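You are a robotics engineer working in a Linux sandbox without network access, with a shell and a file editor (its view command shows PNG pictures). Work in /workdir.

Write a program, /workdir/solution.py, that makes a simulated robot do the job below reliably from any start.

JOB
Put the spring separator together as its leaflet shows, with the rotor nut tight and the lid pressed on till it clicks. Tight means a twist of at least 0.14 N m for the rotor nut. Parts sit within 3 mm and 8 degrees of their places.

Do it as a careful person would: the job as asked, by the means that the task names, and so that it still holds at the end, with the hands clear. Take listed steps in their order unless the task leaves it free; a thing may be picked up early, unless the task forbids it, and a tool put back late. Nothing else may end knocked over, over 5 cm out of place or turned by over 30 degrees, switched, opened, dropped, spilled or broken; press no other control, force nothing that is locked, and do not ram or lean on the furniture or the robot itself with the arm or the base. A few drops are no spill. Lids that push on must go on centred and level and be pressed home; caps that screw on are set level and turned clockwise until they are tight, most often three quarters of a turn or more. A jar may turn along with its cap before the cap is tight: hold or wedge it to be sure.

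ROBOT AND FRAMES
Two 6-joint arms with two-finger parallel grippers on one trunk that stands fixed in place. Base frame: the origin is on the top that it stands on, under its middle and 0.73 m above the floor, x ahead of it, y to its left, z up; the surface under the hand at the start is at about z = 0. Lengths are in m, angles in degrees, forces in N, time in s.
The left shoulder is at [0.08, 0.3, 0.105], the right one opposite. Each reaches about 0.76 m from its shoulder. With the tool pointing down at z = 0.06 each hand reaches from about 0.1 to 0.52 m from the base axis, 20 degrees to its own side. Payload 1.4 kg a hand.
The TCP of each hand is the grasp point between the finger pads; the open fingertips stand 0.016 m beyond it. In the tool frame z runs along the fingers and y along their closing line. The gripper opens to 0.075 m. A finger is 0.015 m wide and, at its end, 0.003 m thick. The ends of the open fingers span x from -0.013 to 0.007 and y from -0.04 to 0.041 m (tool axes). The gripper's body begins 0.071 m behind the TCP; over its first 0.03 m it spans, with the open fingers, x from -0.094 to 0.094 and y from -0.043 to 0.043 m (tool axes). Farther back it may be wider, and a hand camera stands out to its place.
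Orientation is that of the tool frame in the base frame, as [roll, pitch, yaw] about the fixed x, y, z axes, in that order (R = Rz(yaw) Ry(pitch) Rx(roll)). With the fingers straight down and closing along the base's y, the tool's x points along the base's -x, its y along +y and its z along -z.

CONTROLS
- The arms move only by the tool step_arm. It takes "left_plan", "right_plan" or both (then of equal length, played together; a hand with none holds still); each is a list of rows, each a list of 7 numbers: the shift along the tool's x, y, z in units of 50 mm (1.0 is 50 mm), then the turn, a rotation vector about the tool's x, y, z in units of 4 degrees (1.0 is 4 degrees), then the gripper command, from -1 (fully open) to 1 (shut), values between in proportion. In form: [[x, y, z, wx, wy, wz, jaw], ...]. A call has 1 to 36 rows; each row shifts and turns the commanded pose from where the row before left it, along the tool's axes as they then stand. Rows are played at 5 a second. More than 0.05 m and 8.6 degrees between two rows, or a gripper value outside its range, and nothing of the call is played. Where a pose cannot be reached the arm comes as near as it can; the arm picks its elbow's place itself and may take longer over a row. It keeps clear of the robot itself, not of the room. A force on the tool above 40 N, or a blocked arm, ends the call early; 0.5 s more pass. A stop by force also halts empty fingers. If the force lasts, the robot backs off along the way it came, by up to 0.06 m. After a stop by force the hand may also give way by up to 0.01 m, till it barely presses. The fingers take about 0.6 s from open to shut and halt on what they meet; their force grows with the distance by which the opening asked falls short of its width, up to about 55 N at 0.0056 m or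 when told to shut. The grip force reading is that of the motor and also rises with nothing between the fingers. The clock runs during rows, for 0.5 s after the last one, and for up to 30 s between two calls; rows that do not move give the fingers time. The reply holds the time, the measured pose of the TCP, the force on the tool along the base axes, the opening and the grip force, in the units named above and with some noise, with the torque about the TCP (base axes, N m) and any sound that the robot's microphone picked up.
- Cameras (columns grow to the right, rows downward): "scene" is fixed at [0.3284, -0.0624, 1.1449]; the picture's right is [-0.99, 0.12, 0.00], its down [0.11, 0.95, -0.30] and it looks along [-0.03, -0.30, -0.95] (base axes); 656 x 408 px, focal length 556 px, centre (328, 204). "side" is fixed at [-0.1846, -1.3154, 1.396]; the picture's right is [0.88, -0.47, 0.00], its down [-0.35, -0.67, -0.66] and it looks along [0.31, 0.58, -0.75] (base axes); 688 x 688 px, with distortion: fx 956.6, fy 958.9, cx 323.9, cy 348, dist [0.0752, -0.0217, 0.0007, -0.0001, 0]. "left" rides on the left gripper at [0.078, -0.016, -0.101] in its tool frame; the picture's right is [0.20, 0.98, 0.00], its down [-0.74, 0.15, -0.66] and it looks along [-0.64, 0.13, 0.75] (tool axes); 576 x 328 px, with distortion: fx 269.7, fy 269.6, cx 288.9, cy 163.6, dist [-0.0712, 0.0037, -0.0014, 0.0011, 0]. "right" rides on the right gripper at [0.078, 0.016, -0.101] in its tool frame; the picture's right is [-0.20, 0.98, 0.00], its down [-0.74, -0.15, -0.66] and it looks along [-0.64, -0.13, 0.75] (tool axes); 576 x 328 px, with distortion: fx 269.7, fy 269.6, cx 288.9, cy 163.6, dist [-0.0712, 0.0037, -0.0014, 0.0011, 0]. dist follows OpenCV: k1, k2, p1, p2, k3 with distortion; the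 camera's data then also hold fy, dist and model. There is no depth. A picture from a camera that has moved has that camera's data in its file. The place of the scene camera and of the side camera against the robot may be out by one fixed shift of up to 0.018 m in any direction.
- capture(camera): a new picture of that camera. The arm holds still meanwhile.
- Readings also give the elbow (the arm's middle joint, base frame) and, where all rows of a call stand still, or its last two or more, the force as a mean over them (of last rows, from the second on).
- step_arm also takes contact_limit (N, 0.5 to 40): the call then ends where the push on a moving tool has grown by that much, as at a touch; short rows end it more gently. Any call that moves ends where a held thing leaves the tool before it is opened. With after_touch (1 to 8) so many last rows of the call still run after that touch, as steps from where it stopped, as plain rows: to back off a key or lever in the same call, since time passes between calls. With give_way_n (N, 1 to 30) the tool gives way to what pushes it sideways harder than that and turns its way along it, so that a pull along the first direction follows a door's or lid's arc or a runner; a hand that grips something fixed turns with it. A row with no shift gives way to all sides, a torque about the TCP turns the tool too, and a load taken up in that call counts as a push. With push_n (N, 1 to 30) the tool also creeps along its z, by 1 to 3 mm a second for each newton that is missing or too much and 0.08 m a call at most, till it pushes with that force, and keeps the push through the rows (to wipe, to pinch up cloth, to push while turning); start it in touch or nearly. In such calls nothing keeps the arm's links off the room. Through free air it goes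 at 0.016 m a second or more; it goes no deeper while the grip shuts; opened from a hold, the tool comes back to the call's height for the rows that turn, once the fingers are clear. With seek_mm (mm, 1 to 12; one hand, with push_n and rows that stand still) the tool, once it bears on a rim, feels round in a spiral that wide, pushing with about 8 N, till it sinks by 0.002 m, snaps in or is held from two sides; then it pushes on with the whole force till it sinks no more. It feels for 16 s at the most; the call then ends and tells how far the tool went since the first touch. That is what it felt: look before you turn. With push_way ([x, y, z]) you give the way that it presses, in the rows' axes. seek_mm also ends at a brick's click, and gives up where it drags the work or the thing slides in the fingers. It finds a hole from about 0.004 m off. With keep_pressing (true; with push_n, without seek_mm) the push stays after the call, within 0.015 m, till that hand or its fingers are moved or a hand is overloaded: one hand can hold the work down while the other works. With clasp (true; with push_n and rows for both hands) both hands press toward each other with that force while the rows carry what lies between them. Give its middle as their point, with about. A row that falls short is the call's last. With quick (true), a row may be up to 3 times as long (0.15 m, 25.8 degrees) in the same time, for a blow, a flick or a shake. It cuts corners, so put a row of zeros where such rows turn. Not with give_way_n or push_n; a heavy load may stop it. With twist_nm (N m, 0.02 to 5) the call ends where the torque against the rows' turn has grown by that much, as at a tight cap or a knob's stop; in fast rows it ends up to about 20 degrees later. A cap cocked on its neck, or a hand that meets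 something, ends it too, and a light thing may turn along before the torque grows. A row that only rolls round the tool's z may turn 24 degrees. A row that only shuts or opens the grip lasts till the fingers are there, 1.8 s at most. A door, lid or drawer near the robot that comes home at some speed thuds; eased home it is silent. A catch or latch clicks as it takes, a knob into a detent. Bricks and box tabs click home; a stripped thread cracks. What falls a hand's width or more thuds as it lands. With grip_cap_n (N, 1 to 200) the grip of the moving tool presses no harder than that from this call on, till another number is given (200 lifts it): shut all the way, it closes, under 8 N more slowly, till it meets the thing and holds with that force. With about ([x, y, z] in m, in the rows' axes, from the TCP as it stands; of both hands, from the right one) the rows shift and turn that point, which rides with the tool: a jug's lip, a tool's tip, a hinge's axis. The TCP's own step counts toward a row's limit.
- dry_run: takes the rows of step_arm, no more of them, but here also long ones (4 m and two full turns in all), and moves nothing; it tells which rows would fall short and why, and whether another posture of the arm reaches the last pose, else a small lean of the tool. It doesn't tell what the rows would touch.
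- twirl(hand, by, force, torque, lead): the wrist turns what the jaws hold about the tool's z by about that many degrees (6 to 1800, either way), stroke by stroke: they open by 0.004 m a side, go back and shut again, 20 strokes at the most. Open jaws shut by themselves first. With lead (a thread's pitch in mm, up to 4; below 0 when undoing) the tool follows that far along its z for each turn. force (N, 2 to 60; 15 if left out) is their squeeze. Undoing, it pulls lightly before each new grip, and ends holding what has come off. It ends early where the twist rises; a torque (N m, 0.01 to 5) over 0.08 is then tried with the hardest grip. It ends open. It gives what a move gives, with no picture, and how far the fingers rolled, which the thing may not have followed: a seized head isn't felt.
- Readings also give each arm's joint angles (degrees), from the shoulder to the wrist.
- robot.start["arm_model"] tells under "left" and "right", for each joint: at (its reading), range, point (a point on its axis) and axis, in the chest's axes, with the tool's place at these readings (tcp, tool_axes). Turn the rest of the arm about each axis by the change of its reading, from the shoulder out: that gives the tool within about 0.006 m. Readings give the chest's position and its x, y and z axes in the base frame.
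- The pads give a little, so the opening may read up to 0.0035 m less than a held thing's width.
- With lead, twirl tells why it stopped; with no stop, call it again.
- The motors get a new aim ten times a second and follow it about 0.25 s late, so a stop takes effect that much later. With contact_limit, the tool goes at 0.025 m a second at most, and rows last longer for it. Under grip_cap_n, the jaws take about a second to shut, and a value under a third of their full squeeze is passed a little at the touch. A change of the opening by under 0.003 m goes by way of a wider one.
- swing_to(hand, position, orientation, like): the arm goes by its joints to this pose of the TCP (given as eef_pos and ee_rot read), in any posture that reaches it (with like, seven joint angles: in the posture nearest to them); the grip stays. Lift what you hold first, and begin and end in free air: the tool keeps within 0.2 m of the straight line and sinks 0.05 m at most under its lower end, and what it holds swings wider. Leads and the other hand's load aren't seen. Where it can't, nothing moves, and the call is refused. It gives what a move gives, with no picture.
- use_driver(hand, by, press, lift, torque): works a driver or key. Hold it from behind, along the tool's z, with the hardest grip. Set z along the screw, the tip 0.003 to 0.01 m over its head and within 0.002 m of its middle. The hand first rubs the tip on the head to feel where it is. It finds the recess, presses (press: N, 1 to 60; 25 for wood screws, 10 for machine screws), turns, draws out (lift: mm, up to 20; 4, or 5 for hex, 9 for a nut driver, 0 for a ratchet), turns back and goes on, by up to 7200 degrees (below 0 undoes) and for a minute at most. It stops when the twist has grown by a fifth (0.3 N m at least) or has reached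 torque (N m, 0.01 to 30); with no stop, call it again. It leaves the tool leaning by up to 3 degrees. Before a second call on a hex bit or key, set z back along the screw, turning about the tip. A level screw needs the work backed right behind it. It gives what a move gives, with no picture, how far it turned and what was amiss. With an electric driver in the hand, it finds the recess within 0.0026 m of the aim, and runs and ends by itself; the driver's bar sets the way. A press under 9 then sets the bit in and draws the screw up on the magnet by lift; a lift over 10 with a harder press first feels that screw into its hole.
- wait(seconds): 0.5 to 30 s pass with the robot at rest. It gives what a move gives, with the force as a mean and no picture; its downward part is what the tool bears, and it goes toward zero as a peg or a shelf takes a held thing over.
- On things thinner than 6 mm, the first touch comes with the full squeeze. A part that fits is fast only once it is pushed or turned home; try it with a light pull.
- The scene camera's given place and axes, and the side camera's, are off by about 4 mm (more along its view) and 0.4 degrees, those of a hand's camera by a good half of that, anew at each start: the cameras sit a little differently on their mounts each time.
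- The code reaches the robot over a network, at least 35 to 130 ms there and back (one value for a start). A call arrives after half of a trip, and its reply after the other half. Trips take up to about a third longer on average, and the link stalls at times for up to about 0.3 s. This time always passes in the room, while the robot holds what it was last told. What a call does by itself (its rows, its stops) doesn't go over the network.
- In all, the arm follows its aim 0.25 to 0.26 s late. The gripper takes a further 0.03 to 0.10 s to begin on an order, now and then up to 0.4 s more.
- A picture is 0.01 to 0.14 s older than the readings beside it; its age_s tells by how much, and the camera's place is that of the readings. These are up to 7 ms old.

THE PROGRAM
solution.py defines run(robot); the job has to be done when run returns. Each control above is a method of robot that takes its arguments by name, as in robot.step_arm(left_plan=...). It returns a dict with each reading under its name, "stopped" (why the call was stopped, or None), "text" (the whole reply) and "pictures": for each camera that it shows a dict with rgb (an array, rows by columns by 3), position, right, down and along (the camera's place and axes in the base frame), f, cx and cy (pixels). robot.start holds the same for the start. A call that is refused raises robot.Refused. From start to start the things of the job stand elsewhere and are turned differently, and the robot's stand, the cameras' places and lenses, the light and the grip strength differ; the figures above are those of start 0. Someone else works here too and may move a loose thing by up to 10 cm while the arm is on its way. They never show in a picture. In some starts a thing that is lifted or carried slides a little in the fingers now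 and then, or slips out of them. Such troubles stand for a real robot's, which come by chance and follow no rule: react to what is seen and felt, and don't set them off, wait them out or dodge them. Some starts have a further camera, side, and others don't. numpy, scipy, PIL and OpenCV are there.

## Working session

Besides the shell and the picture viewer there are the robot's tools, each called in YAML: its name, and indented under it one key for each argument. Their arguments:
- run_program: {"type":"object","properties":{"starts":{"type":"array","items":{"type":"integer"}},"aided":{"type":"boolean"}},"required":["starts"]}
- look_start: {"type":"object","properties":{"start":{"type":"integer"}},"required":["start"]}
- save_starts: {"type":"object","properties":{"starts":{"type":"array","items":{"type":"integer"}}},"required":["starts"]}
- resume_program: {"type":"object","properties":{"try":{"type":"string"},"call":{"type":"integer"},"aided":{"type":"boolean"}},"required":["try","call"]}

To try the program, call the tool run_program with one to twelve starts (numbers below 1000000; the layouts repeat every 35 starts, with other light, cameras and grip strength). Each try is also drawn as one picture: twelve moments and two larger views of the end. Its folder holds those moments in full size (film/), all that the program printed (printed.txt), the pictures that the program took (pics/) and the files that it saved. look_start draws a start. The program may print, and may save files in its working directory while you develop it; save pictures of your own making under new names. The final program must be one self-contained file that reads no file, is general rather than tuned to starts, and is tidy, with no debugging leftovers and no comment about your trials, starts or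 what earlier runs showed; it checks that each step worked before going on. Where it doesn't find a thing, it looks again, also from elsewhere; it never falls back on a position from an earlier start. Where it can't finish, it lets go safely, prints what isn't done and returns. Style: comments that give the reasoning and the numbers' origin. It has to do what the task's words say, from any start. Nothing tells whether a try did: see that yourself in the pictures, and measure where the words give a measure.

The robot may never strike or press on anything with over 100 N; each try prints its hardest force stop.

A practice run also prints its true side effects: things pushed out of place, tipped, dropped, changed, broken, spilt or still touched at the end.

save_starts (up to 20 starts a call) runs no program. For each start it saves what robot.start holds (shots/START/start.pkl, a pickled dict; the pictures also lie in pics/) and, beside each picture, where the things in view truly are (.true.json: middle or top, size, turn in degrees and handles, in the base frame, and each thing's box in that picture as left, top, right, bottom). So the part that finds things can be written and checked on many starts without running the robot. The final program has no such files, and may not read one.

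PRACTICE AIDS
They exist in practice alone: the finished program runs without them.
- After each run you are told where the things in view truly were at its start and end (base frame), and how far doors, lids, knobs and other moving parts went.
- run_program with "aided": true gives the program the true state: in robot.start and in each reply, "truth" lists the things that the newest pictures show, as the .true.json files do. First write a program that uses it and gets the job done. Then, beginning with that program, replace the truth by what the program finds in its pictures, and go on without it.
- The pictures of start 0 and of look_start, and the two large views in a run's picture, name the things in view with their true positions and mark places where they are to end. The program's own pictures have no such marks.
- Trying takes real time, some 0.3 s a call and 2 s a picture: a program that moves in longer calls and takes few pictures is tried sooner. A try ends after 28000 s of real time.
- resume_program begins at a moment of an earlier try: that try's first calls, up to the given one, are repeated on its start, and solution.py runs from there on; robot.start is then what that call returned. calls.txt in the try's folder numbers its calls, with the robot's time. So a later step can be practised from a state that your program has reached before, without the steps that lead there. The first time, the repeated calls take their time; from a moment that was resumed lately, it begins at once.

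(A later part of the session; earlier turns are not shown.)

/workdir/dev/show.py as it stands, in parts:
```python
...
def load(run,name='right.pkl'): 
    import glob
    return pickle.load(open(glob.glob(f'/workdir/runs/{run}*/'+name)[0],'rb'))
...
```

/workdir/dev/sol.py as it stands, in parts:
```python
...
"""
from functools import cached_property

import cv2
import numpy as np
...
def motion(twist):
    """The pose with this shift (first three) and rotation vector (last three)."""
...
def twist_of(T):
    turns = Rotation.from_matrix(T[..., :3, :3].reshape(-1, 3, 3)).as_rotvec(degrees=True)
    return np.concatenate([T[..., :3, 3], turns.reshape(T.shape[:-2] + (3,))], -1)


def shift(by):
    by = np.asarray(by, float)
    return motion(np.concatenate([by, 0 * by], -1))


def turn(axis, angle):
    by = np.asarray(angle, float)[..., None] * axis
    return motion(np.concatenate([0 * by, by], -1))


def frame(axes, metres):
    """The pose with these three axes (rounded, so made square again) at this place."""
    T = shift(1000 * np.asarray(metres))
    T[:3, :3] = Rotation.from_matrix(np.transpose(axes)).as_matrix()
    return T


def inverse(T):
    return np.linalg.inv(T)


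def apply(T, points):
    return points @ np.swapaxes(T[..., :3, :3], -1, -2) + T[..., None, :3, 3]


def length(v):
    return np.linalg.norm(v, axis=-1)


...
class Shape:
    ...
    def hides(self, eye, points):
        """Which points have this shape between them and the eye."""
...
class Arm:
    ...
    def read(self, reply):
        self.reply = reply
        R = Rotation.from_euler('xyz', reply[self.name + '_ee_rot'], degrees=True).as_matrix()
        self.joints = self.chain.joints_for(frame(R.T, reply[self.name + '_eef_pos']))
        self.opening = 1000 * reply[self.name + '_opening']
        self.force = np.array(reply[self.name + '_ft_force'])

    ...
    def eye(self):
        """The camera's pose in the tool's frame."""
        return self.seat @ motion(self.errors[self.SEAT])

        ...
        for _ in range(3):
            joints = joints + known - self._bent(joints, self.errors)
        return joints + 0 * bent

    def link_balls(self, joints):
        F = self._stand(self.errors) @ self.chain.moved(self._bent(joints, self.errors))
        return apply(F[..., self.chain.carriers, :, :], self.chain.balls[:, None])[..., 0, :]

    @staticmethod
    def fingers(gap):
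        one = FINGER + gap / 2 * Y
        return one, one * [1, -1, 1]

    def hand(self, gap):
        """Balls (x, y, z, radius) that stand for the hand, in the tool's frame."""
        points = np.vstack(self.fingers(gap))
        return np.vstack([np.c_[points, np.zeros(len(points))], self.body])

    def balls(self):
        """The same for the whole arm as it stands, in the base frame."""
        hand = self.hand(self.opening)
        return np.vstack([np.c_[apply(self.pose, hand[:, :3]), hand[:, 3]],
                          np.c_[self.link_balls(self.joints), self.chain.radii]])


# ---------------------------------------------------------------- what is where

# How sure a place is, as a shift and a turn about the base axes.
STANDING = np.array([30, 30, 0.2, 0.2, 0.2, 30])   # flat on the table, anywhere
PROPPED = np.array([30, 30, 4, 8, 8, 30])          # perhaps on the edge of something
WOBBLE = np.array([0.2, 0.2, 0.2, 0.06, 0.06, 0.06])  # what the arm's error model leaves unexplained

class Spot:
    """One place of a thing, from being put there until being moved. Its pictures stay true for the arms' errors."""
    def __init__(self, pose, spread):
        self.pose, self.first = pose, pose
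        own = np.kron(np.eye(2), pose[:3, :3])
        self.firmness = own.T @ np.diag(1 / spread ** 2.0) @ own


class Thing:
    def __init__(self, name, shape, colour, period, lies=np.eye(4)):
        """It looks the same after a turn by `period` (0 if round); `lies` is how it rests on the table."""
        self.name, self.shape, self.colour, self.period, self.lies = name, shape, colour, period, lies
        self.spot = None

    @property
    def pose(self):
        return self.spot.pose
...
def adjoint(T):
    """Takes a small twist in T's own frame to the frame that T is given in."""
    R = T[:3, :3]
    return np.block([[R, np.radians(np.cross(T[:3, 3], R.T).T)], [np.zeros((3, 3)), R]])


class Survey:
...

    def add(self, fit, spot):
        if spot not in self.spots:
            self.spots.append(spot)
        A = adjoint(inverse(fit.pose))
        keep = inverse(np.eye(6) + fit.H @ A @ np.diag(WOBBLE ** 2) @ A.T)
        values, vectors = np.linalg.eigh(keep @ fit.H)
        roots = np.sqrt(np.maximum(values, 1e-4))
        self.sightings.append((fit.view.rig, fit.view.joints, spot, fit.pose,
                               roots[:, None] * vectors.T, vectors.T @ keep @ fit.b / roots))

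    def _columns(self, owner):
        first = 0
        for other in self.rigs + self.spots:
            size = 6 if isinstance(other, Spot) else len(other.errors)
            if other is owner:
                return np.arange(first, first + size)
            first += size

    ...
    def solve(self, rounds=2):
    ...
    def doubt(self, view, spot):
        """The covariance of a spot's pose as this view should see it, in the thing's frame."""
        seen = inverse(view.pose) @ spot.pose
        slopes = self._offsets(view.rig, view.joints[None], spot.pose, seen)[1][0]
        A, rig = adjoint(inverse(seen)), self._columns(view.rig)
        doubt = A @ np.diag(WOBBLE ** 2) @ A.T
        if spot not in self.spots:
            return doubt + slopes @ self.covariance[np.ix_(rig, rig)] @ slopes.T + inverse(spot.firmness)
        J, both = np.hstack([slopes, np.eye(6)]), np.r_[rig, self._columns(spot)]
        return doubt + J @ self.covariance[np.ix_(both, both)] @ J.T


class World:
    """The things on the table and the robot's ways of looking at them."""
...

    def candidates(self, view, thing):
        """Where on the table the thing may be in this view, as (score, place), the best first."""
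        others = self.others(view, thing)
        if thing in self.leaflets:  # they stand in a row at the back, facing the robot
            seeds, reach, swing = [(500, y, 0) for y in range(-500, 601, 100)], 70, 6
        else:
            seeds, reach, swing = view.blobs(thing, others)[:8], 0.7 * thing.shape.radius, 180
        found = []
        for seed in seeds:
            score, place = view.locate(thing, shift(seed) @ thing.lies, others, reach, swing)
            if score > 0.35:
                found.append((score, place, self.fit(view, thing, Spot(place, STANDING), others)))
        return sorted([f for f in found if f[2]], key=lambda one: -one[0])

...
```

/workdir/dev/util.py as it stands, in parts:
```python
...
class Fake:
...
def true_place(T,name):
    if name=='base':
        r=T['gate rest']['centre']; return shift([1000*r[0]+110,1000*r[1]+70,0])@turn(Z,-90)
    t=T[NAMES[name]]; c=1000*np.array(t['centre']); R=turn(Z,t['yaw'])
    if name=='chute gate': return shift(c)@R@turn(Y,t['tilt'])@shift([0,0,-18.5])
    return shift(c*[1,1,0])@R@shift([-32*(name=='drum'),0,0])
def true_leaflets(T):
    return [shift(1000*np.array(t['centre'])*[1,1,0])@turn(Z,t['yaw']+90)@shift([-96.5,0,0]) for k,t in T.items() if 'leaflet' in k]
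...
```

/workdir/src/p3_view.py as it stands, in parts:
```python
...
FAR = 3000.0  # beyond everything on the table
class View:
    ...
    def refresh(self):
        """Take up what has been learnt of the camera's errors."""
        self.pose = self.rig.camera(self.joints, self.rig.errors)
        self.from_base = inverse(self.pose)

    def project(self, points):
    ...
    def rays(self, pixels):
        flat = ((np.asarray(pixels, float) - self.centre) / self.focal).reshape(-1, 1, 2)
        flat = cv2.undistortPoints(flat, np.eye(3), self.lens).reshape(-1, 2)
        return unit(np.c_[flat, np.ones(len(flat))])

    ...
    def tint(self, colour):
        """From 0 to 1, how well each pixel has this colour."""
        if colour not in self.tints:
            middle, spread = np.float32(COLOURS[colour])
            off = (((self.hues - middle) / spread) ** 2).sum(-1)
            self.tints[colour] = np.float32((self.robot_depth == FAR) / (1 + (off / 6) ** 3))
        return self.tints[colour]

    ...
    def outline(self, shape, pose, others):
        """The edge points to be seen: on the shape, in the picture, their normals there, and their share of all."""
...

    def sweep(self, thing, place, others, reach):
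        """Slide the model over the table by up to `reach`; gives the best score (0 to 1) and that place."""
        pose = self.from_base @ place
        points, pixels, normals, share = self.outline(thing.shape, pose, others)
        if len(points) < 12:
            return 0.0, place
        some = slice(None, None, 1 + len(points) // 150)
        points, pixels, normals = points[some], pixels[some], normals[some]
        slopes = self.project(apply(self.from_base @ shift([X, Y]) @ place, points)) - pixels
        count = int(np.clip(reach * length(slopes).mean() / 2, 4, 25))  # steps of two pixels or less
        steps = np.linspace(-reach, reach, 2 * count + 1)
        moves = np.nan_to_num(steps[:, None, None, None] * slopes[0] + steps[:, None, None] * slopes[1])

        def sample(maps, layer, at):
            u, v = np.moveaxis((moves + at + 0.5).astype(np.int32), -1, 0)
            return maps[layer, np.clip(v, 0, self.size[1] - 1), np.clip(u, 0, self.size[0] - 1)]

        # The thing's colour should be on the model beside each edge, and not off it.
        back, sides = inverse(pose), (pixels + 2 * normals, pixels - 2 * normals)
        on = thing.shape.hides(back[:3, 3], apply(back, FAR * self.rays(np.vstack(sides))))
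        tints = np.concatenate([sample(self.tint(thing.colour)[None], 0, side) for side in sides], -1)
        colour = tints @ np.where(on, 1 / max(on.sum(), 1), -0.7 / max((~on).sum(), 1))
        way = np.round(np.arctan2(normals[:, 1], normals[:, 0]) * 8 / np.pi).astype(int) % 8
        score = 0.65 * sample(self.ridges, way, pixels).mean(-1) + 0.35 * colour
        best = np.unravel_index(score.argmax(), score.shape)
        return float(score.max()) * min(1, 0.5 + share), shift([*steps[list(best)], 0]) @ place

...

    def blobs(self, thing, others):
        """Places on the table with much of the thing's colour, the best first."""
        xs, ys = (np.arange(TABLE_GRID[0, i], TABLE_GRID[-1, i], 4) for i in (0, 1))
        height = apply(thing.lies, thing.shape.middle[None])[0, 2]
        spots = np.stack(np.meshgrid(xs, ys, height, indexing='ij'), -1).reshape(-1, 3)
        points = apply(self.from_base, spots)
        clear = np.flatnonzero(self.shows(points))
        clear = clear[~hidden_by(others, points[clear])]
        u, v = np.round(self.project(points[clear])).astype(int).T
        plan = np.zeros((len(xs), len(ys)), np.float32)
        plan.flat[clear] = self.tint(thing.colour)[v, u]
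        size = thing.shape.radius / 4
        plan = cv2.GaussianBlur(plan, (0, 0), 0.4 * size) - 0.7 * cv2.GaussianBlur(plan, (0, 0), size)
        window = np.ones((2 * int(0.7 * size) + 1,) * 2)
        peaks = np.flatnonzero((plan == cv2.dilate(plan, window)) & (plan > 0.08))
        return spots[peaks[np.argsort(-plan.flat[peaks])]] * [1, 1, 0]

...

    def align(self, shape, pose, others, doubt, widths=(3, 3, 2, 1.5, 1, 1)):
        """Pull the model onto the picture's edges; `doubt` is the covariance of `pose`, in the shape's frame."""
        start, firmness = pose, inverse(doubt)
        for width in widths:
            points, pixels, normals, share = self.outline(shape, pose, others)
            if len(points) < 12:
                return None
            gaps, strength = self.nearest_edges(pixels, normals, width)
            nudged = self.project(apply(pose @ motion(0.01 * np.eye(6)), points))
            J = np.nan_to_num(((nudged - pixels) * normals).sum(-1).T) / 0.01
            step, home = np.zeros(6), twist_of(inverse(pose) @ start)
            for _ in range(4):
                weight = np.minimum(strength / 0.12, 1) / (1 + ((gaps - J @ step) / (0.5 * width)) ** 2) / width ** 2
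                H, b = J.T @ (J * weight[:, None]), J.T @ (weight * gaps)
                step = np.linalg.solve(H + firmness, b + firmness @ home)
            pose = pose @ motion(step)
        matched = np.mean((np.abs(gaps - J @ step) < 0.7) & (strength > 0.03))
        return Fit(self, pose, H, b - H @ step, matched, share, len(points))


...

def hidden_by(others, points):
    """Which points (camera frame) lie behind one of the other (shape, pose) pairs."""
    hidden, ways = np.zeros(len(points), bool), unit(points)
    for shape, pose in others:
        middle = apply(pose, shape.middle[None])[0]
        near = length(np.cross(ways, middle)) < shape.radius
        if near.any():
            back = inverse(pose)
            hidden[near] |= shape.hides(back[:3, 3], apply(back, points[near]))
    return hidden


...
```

View /workdir/dev/m.png

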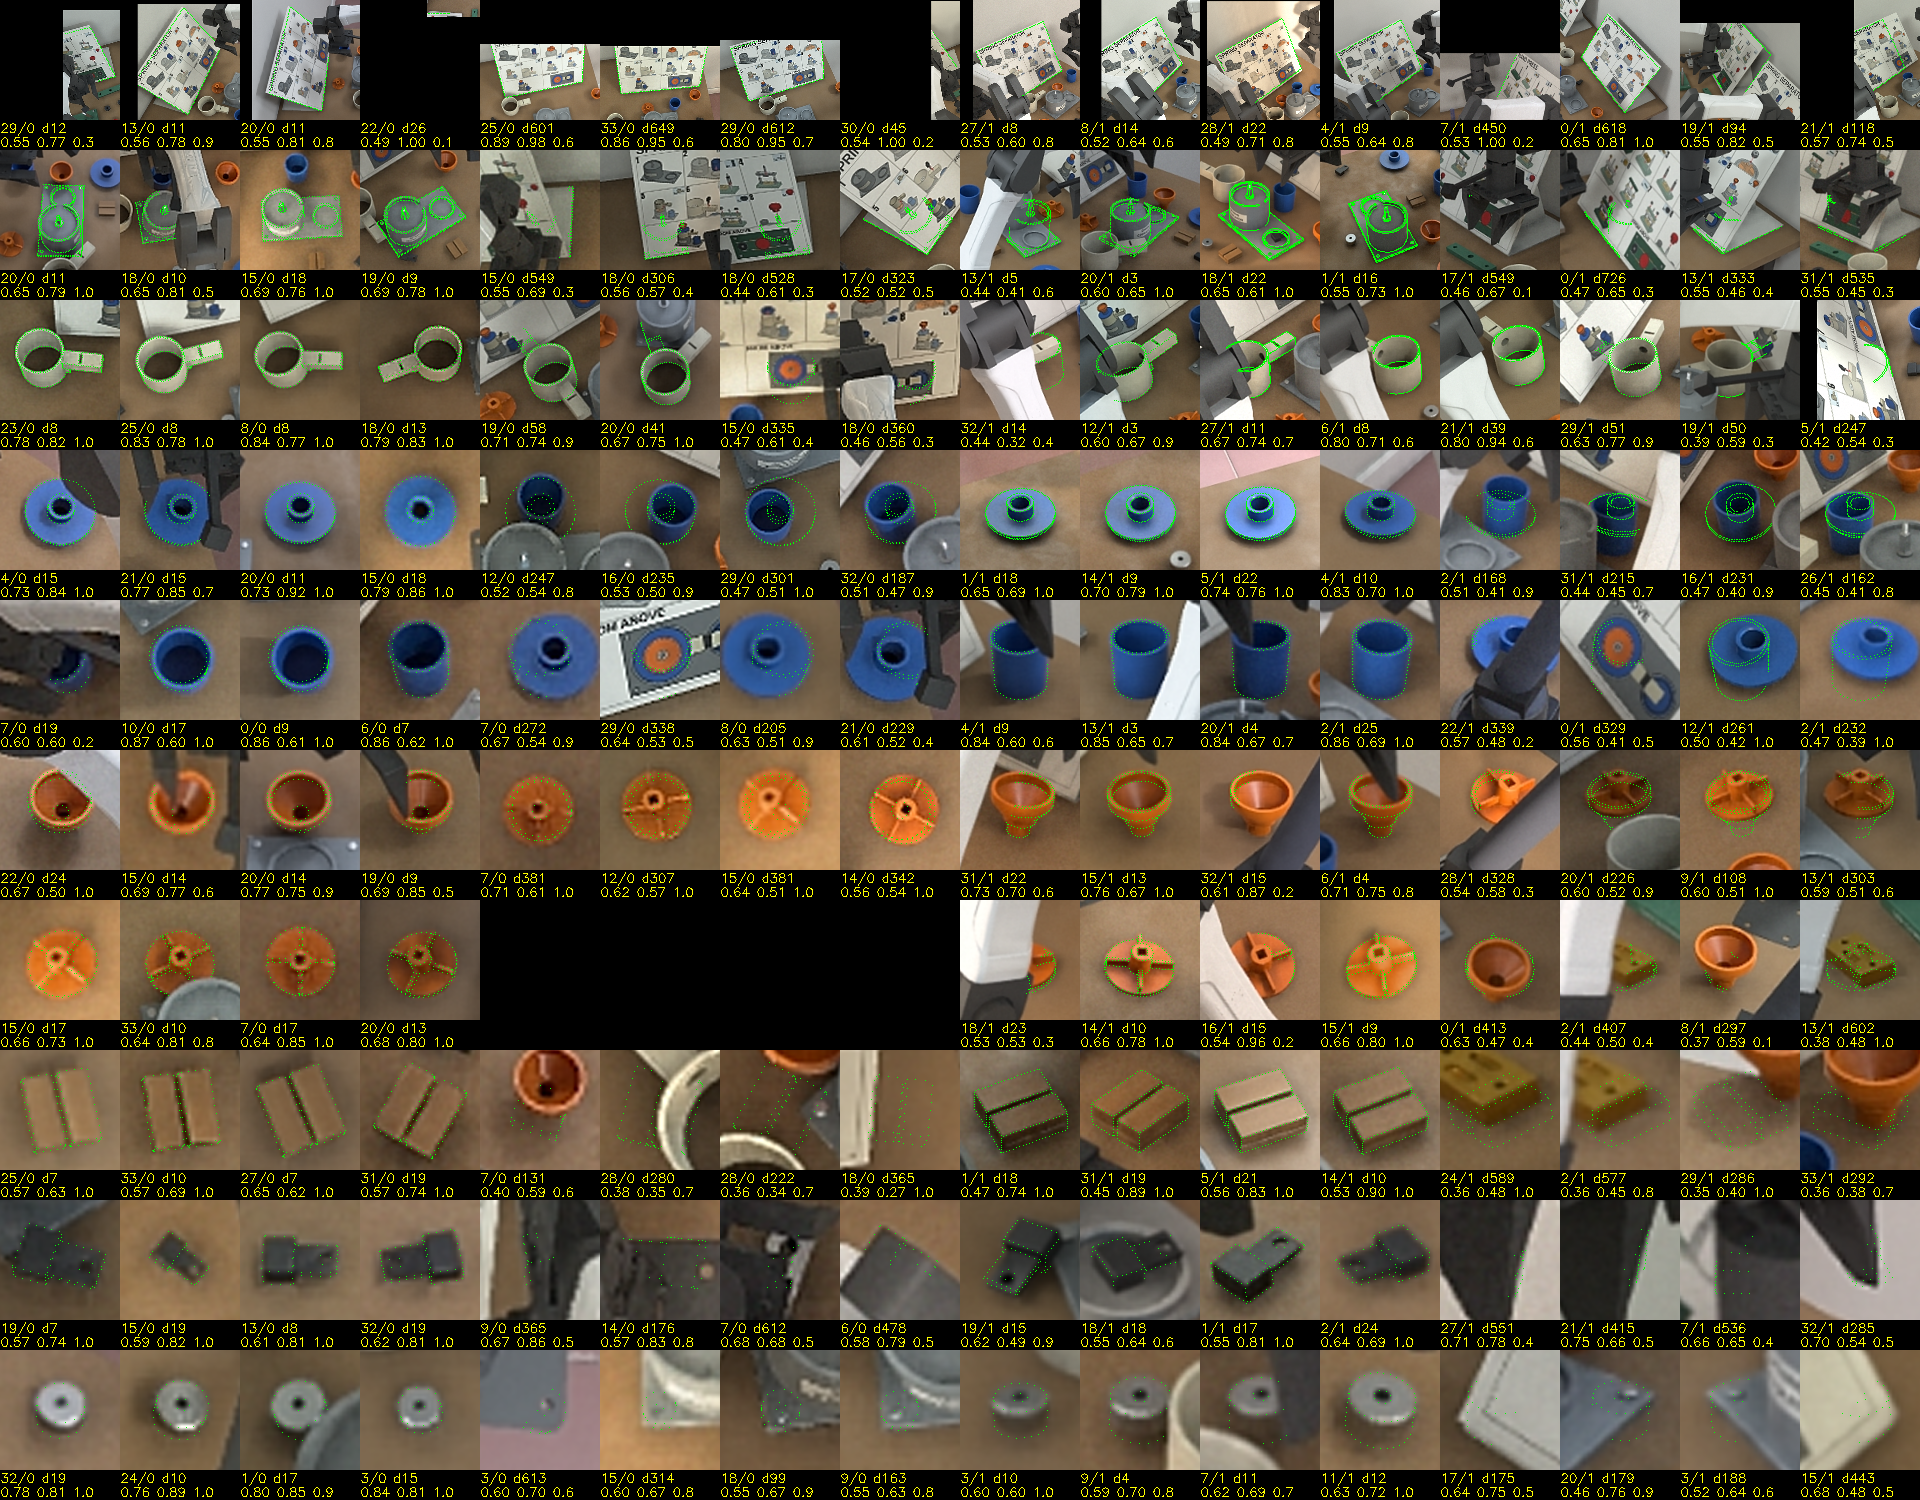

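```bash
cd /workdir; python3 - <<'E'
s=open('src/p3_view.py').read()
a=s.index('    def sweep('); b=s.index('    def blobs(')
s=s[:a]+'''    def slopes(self, pose, points, twists):
        """How the points' pixels move with each twist."""
        return 100 * (self.project(apply(pose @ motion(0.01 * twists), points)) - self.project(apply(pose, points)))

    def sweep(self, thing, pose, others, ways):
        """Slide the model to and fro by two twists; gives the best score (0 to 1) and the pose that has it."""
        points, pixels, normals, share = self.outline(thing.shape, pose, others)
        if len(points) < 12:
            return 0.0, pose
        some = slice(None, None, 1 + len(points) // 150)
        points, pixels, normals = points[some], pixels[some], normals[some]
        slopes = np.nan_to_num(self.slopes(pose, points, ways))
        first, second = (np.linspace(-1, 1, 2 * int(np.clip(length(slope).mean() / 2, 3, 30)) + 1)  # 2 px steps
                         for slope in slopes)
        moves = first[:, None, None, None] * slopes[0] + second[:, None, None] * slopes[1]

        def sample(maps, layer, at):
            u, v = np.moveaxis((moves + at + 0.5).astype(np.int32), -1, 0)
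            return maps[layer, np.clip(v, 0, self.size[1] - 1), np.clip(u, 0, self.size[0] - 1)]

        # The thing's colour should be on the model beside each edge, and not off it.
        back, sides = inverse(pose), (pixels + 2 * normals, pixels - 2 * normals)
        on = thing.shape.hides(back[:3, 3], apply(back, FAR * self.rays(np.vstack(sides))))
        tints = np.concatenate([sample(self.tint(thing.colour)[None], 0, side) for side in sides], -1)
        colour = tints @ np.where(on, 1 / max(on.sum(), 1), -0.7 / max((~on).sum(), 1))
        way = np.round(np.arctan2(normals[:, 1], normals[:, 0]) * 8 / np.pi).astype(int) % 8
        score = 0.65 * sample(self.ridges, way, pixels).mean(-1) + 0.35 * colour
        i, j = np.unravel_index(score.argmax(), score.shape)
        return float(score.max()) * min(1, 0.6 + share), pose @ motion(first[i] * ways[0] + second[j] * ways[1])

    def find_on_table(self, thing, place, others, reach, swing):
        """The best score and place within `reach` and a turn of `swing`, in ever finer rounds."""
        size = thing.shape.radius * self.focal[0] / length(self.pose[:3, 3] - place[:3, 3])
        step = np.clip(300 / size, 2, 15)  # moves the model's rim by five pixels
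        near = 4 * thing.shape.radius / size
        for reach, swing, step in ((reach, swing, 3 * step), (max(reach / 3, near), swing, step),
                                   (near, 0.7 * step, step / 3)):
            count = int(min(swing, thing.period / 2) / step + 0.5)
            pivot = shift((place @ inverse(thing.lies))[:3, 3])
            turned = pivot @ turn(Z, step * np.arange(-count, count + 1)) @ inverse(pivot) @ place
            score, pose = best_of(self.sweep(thing, self.from_base @ T, others, np.c_[reach * T[:2, :3], np.zeros((2, 3))])
                                  for T in turned)
            place = self.pose @ pose
        return score, place

    def find_near(self, thing, pose, others, doubt):
        """The best fit within three standard deviations; `doubt` is the pose's covariance in the thing's frame."""
        points, _, normals, _ = self.outline(thing.shape, pose, others)
        if len(points) < 12:
            return None
        # Search along the ways of being wrong that move the edges most.
        root = np.linalg.cholesky(doubt)
        moves = np.nan_to_num((self.slopes(pose, points, root.T) * normals).sum(-1))
        ways, sizes, _ = np.linalg.svd(moves, full_matrices=False)
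        ways, pixels = 3 * (root @ ways).T, 3 * sizes / np.sqrt(len(points))
        for share, pair, outer in ((1, [0, 1], 2), (0.4, [0, 1], 3), (0.4, [2, 3], 4), (0.15, [0, 1], 5)):
            count = int(min(share * pixels[outer] / 2.5, 5))
            score, pose = best_of(self.sweep(thing, pose @ motion(share * t * ways[outer]), others, share * ways[pair])
                                  for t in np.arange(-count, count + 1) / max(count, 1))
            if pixels[0] < 8:
                break
        return self.align(thing, pose, others, doubt, score)

'''+s[b:]
s=s.replace('''    def align(self, shape, pose, others, doubt, widths=(3, 3, 2, 1.5, 1, 1)):
        """Pull the model onto the picture's edges; `doubt` is the covariance of `pose`, in the shape's frame."""
        start, firmness = pose, inverse(doubt)
        for width in widths:
            points, pixels, normals, share = self.outline(shape, pose, others)''','''    def align(self, thing, pose, others, doubt, score):
        """Pull the model onto the picture's edges, to a fraction of a pixel."""
        start, firmness = pose, inverse(doubt)
        for width in (2, 1.5, 1.2, 1, 1):
            points, pixels, normals, share = self.outline(thing.shape, pose, others)''')
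s=s.replace('''            nudged = self.project(apply(pose @ motion(0.01 * np.eye(6)), points))
            J = np.nan_to_num(((nudged - pixels) * normals).sum(-1).T) / 0.01
''','''            J = np.nan_to_num((self.slopes(pose, points, np.eye(6)) * normals).sum(-1).T)
''')
a=s.index("        return Fit(self"); b=s.index("def hidden_by")
s=s[:a]+'''        return Fit(self, pose, H, b - H @ step, score * matched, share)


class Fit(NamedTuple):
    view: View
    pose: np.ndarray
    H: np.ndarray   # what the edges alone say: a twist x from this pose costs x'Hx - 2b'x
    b: np.ndarray
    merit: float    # right fits have 0.5 to 0.8, wrong ones seldom over 0.35
    share: float    # how much of the thing is in view


def best_of(scored):
    return max(scored, key=lambda pair: pair[0])


'''+s[b:]
open('src/p3_view.py','w').write(s)
s=open('src/p1_math.py').read()
s=s.replace("from functools import cached_property\n","from functools import cached_property\nfrom typing import NamedTuple\n")
open('src/p1_math.py','w').write(s)
s=open('src/p5_world.py').read()
a=s.index("    def add(self"); b=s.index("    def _columns")
s=s[:a]+'''    @staticmethod
    def _whitened(fit):
        """The fit as six equations of unit noise, root @ twist = target, allowing for the camera's wobble."""
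        A = adjoint(inverse(fit.pose))
        keep = inverse(np.eye(6) + fit.H @ A @ np.diag(WOBBLE ** 2) @ A.T)
        values, vectors = np.linalg.eigh(keep @ fit.H)
        roots = np.sqrt(np.maximum(values, 1e-4))
        return roots[:, None] * vectors.T, vectors.T @ keep @ fit.b / roots

    def surprise(self, fit, spot):
        """Chi squared of the fit against what was known; about 6 if the thing is still at this spot."""
        root, target = self._whitened(fit)
        miss = target - root @ twist_of(inverse(fit.view.pose @ fit.pose) @ spot.pose)
        return miss @ np.linalg.solve(np.eye(6) + root @ self.doubt(fit.view, spot) @ root.T, miss)

    def add(self, fit, spot):
        if spot not in self.spots:
            self.spots.append(spot)
        self.sightings.append((fit.view.rig, fit.view.joints, spot, fit.pose, *self._whitened(fit)))
        self.solve()
        fit.view.refresh()

'''+s[b:]
s=s.replace("seen = inverse(view.pose) @ spot.pose","seen = view.from_base @ spot.pose")
s=s.replace('''        self.spot = None
''','''        self.spot = None
        self.seated = False
        self.let_downs = []  # places where it was expected and wasn't
''')
s=s.replace('''        self.pose, self.first = pose, pose
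''','''        self.pose, self.first, self.spread = pose, pose, spread
        self.seen_by = set()
''')
open('src/p5_world.py','w').write(s)
s=open('src/p6_look.py').read()
a=s.index("    def candidates(")
s=s[:a]+'''    def note(self, thing, fit, spot):
        thing.spot = spot
        spot.seen_by.add(fit.view.rig)
        self.survey.add(fit, spot)

    def track(self, view, thing):
        """Fit a thing where it should be. If it is plainly not there, forget its place."""
        spot = thing.spot
        pose, others = view.from_base @ spot.pose, self.others(view, thing)
        share = view.outline(thing.shape, pose, others)[3]
        if share < 0.15 or (view.rig in self.arms and length(pose[:3, 3]) > 450):
            return None
        fit = view.find_near(thing, pose, others, self.survey.doubt(view, spot) + np.diag(LEEWAY ** 2))
        log('track', view.rig.name, thing.name, 'share %.2f' % share, fit and 'merit %.2f chi %.1f' % (fit.merit, self.survey.surprise(fit, spot)))
        if fit and fit.merit > 0.36:
            if self.survey.surprise(fit, spot) < 40:
                self.note(thing, fit, spot)
                return fit
            if thing in self.parts and share > 0.5:  # it has been nudged
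                self.note(thing, fit, Spot(shift((view.pose @ fit.pose - spot.pose)[:3, 3] * [1, 1, 0]) @ spot.pose, spot.spread))
                return fit
        elif share > 0.7 and thing in self.parts and not thing.seated:
            thing.let_downs.append(thing.middle)
            thing.spot = None
        return None

    def search(self, view, thing):
        """Look all over the picture for a thing whose place isn't known."""
        others = self.others(view, thing)
        if thing in self.leaflets:  # they stand in a row at the back, facing the robot
            seeds, reach, swing, spread = [(500, y, 0) for y in range(-500, 601, 100)], 70, 6, PROPPED
        else:
            seeds, reach, swing = view.blobs(thing, others)[:6], max(20, 0.7 * thing.shape.radius), 180
            spread = PROPPED if thing is self.gate else STANDING
        found = []
        for seed in seeds:
            score, place = view.find_on_table(thing, shift(seed) @ thing.lies, others, reach, swing)
            if score < 0.4 or self.overlaps(thing, place):
                continue
            spot = Spot(place, spread)
            fit = view.align(thing, view.from_base @ place, others, self.survey.doubt(view, spot), score)
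            if fit:
                middle = apply(place, thing.shape.middle[None])
                tried = sum(length(middle - old)[0] < 15 for old in thing.let_downs)
                found.append((fit.merit * min(1, 0.4 + 0.7 * fit.share) * 0.85 ** tried, (fit, spot)))
        merit, best = best_of(found + [(0, None)])
        log('search', view.rig.name, thing.name, np.sort([f[0] for f in found])[::-1].round(2), best and best[1].pose[:3, 3].round())
        if merit > (0.3 if thing in self.leaflets else 0.4):
            self.note(thing, *best)

    def overlaps(self, thing, place):
        """Whether the thing would stand in another there, or on an arm's mounting plate."""
        middle = apply(place, thing.shape.middle[None])[0]
        if any((np.abs(middle - arm.foot)[:2] < (42, 105)).all() for arm in self.arms):
            return True
        if thing in self.leaflets:
            return any(other.spot and length(other.middle - middle) < 400 for other in self.leaflets)
        return any(other is not thing and not (thing is self.gate and other is self.base)
                   and length((other.middle - middle)[:2]) < 25 for other in self.things)

    def look(self, rig, picture=None, search=False):
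        """Take a picture and bring all places up to date by it."""
        view = self.view(rig, picture)
        view.fits = {thing: self.track(view, thing) for thing in self.things if thing not in self.leaflets}
        if search:
            # Of two things of one colour, the one whose model doesn't fit the other comes first.
            for thing in (*self.leaflets, self.base, self.drum, self.lid, self.cup, self.rotor, self.hopper,
                          self.rest, self.gate, self.nut):
                if not thing.spot and not any(arm.load is thing for arm in self.arms):
                    self.search(view, thing)
        return view


'''
open('src/p6_look.py','w').write(s)
s=open('src/p5_world.py').read()
s=s.replace("WOBBLE = np","LEEWAY = np.array([1, 1, 1, 1.5, 1.5, 1.5])        # added when searching, in case of a nudge\nWOBBLE = np",1)
open('src/p5_world.py','w').write(s)
open('src/p9_debug.py','w').write('''VERBOSE = True
def log(*a):
    if VERBOSE: print(*a)
''')
E
dev/build.sh; cat > dev/t5.py <<'E'
from util import *
import sol
L=pickle.load(open('runs/005_start5/right.pkl','rb'))
w=World(Fake(5)); T=true_things(5); t0=time.time()
for c in w.cameras: w.look(c,search=True)
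print(time.time()-t0)
a=w.arms[0]
for k,i in enumerate([0,2,3,1,4,5,7,8,9,24,26,27,30,32,48,50,36,38,42,44,12,18]):
    if k==3: sol.VERBOSE=False
    t0=time.time(); v=w.look(a,L[i]['pic'])
    sd=np.sqrt(np.diag(w.survey.doubt(v,w.base.spot)))
    print(i,'%.1fs'%(time.time()-t0),{t.name:round(f.merit,2) for t,f in v.fits.items() if f},'lost',[t.name for t in w.parts if not t.spot],sd)
print(a.errors)
B=true_place(T,'base')@inverse(w.base.pose)
for t in w.things:
    if t.name!='leaflet': print(t.name,twist_of(inverse(true_place(T,t.name))@B@t.pose))
    else: print(twist_of(B@t.pose),[twist_of(p) for p in true_leaflets(T)])
print(len(w.survey.spots),len(w.survey.sightings))
E
export OMP_NUM_THREADS=1 OPENBLAS_NUM_THREADS=1; python3 dev/t5.py
```

```text
search scene leaflet [0.59 0.59 0.41 0.38 0.24 0.21 0.15] [492. -70.   0.]
search scene leaflet [] None
search scene base [0.62 0.14 0.11] [305. -27.   0.]
search scene drum [0.71] [424. 184.  -0.]
search scene lid [0.79 0.15] [ 320. -264.    0.]
search scene catch cup [0.69] [ 415. -120.    0.]
search scene rotor [0.64 0.27] [268.  66.   0.]
search scene hopper [0.5] [ 439. -264.   -0.]
search scene gate rest [0.43] [196. -92.  -0.]
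search scene chute gate [0.61 0.34 0.27 0.16] [430. -42.   6.]
search scene rotor nut [0.68 0.2  0.18] [384.  16.  -0.]
track side base share 0.99 merit 0.52 chi 1.3
track side gate rest share 1.00 merit 0.44 chi 1.2
track side catch cup share 1.00 merit 0.78 chi 0.5
track side rotor share 0.72 merit 0.54 chi 1.3
track side rotor nut share 1.00 merit 0.55 chi 1.0
track side chute gate share 1.00 merit 0.53 chi 0.6
track side lid share 1.00 merit 0.56 chi 0.8
track side hopper share 1.00 merit 0.63 chi 0.6
search side leaflet [] None
7.127940654754639
track right base share 0.53 merit 0.57 chi 4.2
track right catch cup share 1.00 merit 0.77 chi 0.8
track right rotor share 0.91 merit 0.62 chi 1.5
track right drum share 0.75 merit 0.61 chi 3.6
track right chute gate share 1.00 merit 0.59 chi 2.0
0 0.6s {'base': np.float64(0.57), 'catch cup': np.float64(0.77), 'rotor': np.float64(0.62), 'drum': np.float64(0.61), 'chute gate': np.float64(0.59)} lost [] [0.43 0.42 0.31 0.11 0.11 0.13]
track right base share 0.84 merit 0.64 chi 3.5
track right gate rest share 0.54 merit 0.51 chi 4.8
track right catch cup share 0.50 merit 0.67 chi 0.2
track right rotor nut share 0.98 merit 0.52 chi 1.5
track right drum share 0.61 merit 0.66 chi 4.5
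track right chute gate share 1.00 merit 0.63 chi 0.9
track right lid share 1.00 merit 0.72 chi 1.1
2 0.3s {'base': np.float64(0.64), 'gate rest': np.float64(0.51), 'catch cup': np.float64(0.67), 'rotor nut': np.float64(0.52), 'drum': np.float64(0.66), 'chute gate': np.float64(0.63), 'lid': np.float64(0.72)} lost [] [0.4  0.4  0.29 0.1  0.09 0.09]
track right base share 0.40 merit 0.67 chi 2.1
track right rotor share 0.48 merit 0.62 chi 4.7
track right rotor nut share 0.90 merit 0.54 chi 4.4
track right drum share 0.70 merit 0.66 chi 9.9
3 0.3s {'base': np.float64(0.67), 'rotor': np.float64(0.62), 'rotor nut': np.float64(0.54), 'drum': np.float64(0.66)} lost [] [0.4  0.39 0.3  0.12 0.12 0.09]
1 0.3s {'base': np.float64(0.65), 'catch cup': np.float64(0.76), 'rotor': np.float64(0.65), 'drum': np.float64(0.63), 'chute gate': np.float64(0.6)} lost [] [0.37 0.36 0.32 0.1  0.1  0.1 ]
4 0.3s {'base': np.float64(0.57), 'gate rest': np.float64(0.5), 'catch cup': np.float64(0.83), 'rotor nut': np.float64(0.5), 'chute gate': np.float64(0.49), 'lid': np.float64(0.62), 'hopper': np.float64(0.41)} lost [] [0.36 0.38 0.27 0.09 0.08 0.08]
5 0.3s {'base': np.float64(0.64), 'gate rest': np.float64(0.44), 'rotor': np.float64(0.56), 'drum': np.float64(0.65)} lost [] [0.37 0.36 0.27 0.09 0.1  0.08]
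7 0.3s {'base': np.float64(0.58), 'catch cup': np.float64(0.8), 'rotor': np.float64(0.6), 'chute gate': np.float64(0.56), 'lid': np.float64(0.72), 'hopper': np.float64(0.6)} lost [] [0.38 0.38 0.38 0.09 0.09 0.08]
8 0.3s {'base': np.float64(0.65), 'catch cup': np.float64(0.74), 'chute gate': np.float64(0.58), 'lid': np.float64(0.7), 'hopper': np.float64(0.64)} lost [] [0.35 0.35 0.26 0.08 0.07 0.07]
9 0.3s {'base': np.float64(0.64), 'gate rest': np.float64(0.44), 'catch cup': np.float64(0.82), 'chute gate': np.float64(0.54)} lost [] [0.36 0.39 0.29 0.08 0.09 0.07]
24 0.3s {'base': np.float64(0.54), 'catch cup': np.float64(0.81), 'drum': np.float64(0.72), 'chute gate': np.float64(0.58)} lost [] [0.33 0.33 0.25 0.08 0.08 0.07]
26 0.3s {'base': np.float64(0.69), 'rotor nut': np.float64(0.56), 'drum': np.float64(0.67), 'chute gate': np.float64(0.62), 'lid': np.float64(0.74)} lost [] [0.33 0.34 0.25 0.07 0.07 0.07]
27 0.3s {'base': np.float64(0.65), 'rotor nut': np.float64(0.47), 'drum': np.float64(0.62)} lost [] [0.33 0.33 0.25 0.08 0.08 0.07]
30 0.3s {'catch cup': np.float64(0.83), 'rotor nut': np.float64(0.48), 'drum': np.float64(0.62), 'chute gate': np.float64(0.57)} lost [] [0.33 0.34 0.25 0.08 0.08 0.07]
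32 0.3s {'catch cup': np.float64(0.76), 'chute gate': np.float64(0.61), 'lid': np.float64(0.72)} lost [] [0.35 0.34 0.26 0.08 0.08 0.07]
48 0.1s {'drum': np.float64(0.68)} lost [] [0.33 0.34 0.31 0.09 0.09 0.07]
50 0.4s {'base': np.float64(0.49), 'catch cup': np.float64(0.8), 'rotor': np.float64(0.58), 'rotor nut': np.float64(0.49), 'drum': np.float64(0.61), 'chute gate': np.float64(0.43)} lost [] [0.35 0.39 0.32 0.08 0.08 0.07]
36 0.3s {'base': np.float64(0.59), 'catch cup': np.float64(0.8), 'chute gate': np.float64(0.52), 'lid': np.float64(0.79), 'hopper': np.float64(0.63)} lost [] [0.36 0.42 0.41 0.08 0.1  0.07]
38 0.2s {'lid': np.float64(0.65), 'hopper': np.float64(0.71)} lost [] [0.36 0.39 0.41 0.09 0.1  0.07]
42 0.2s {'catch cup': np.float64(0.81), 'chute gate': np.float64(0.51), 'hopper': np.float64(0.72)} lost [] [0.36 0.42 0.39 0.08 0.09 0.07]
44 0.2s {'lid': np.float64(0.56), 'hopper': np.float64(0.73)} lost [] [0.38 0.39 0.4  0.08 0.09 0.07]
12 0.4s {'base': np.float64(0.46), 'catch cup': np.float64(0.77), 'rotor nut': np.float64(0.48), 'drum': np.float64(0.62), 'chute gate': np.float64(0.6), 'hopper': np.float64(0.68)} lost [] [0.32 0.34 0.26 0.07 0.07 0.07]
18 0.3s {'base': np.float64(0.63), 'rotor': np.float64(0.7), 'drum': np.float64(0.67), 'chute gate': np.float64(0.55)} lost [] [0.34 0.31 0.26 0.07 0.07 0.07]
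[ 2.57  7.91 -0.02  0.08 -0.58  0.    0.57 -0.02  0.39 -2.49  0.56  3.43  0.    0.05 -0.12  0.57 -0.19  0.02  1.59 -0.91 -1.12 -0.17  0.05 -0.06]
base [ 0. -0.  0. -0. -0.  0.]
gate rest [ 0.07 -0.11 -0.58 -0.03 -0.31  0.06]
[486.7  -75.25  -1.3    0.23   0.52  -0.83] [array([484.51, -76.32,   0.  ,   0.  ,   0.  ,  -1.  ]), array([485.5, 538. ,   0. ,   0. ,   0. ,   0. ])]
catch cup [-0.37  0.07  0.06  0.09 -0.15 89.48]
rotor [   0.32   -0.5    -0.46   -0.4    -0.   -179.67]
rotor nut [-0.24  0.3  -0.21  0.13 -0.24 45.24]
drum [-0.61  0.15 -0.05  0.13  0.19  0.49]
chute gate [ 0.18 -0.19  0.12 -0.28  0.62 -0.66]
lid [  0.25   0.26  -0.07  -0.11  -0.13 -16.13]
hopper [   0.17   -0.58    0.25   -0.25    0.07 -161.52]
10 113
```

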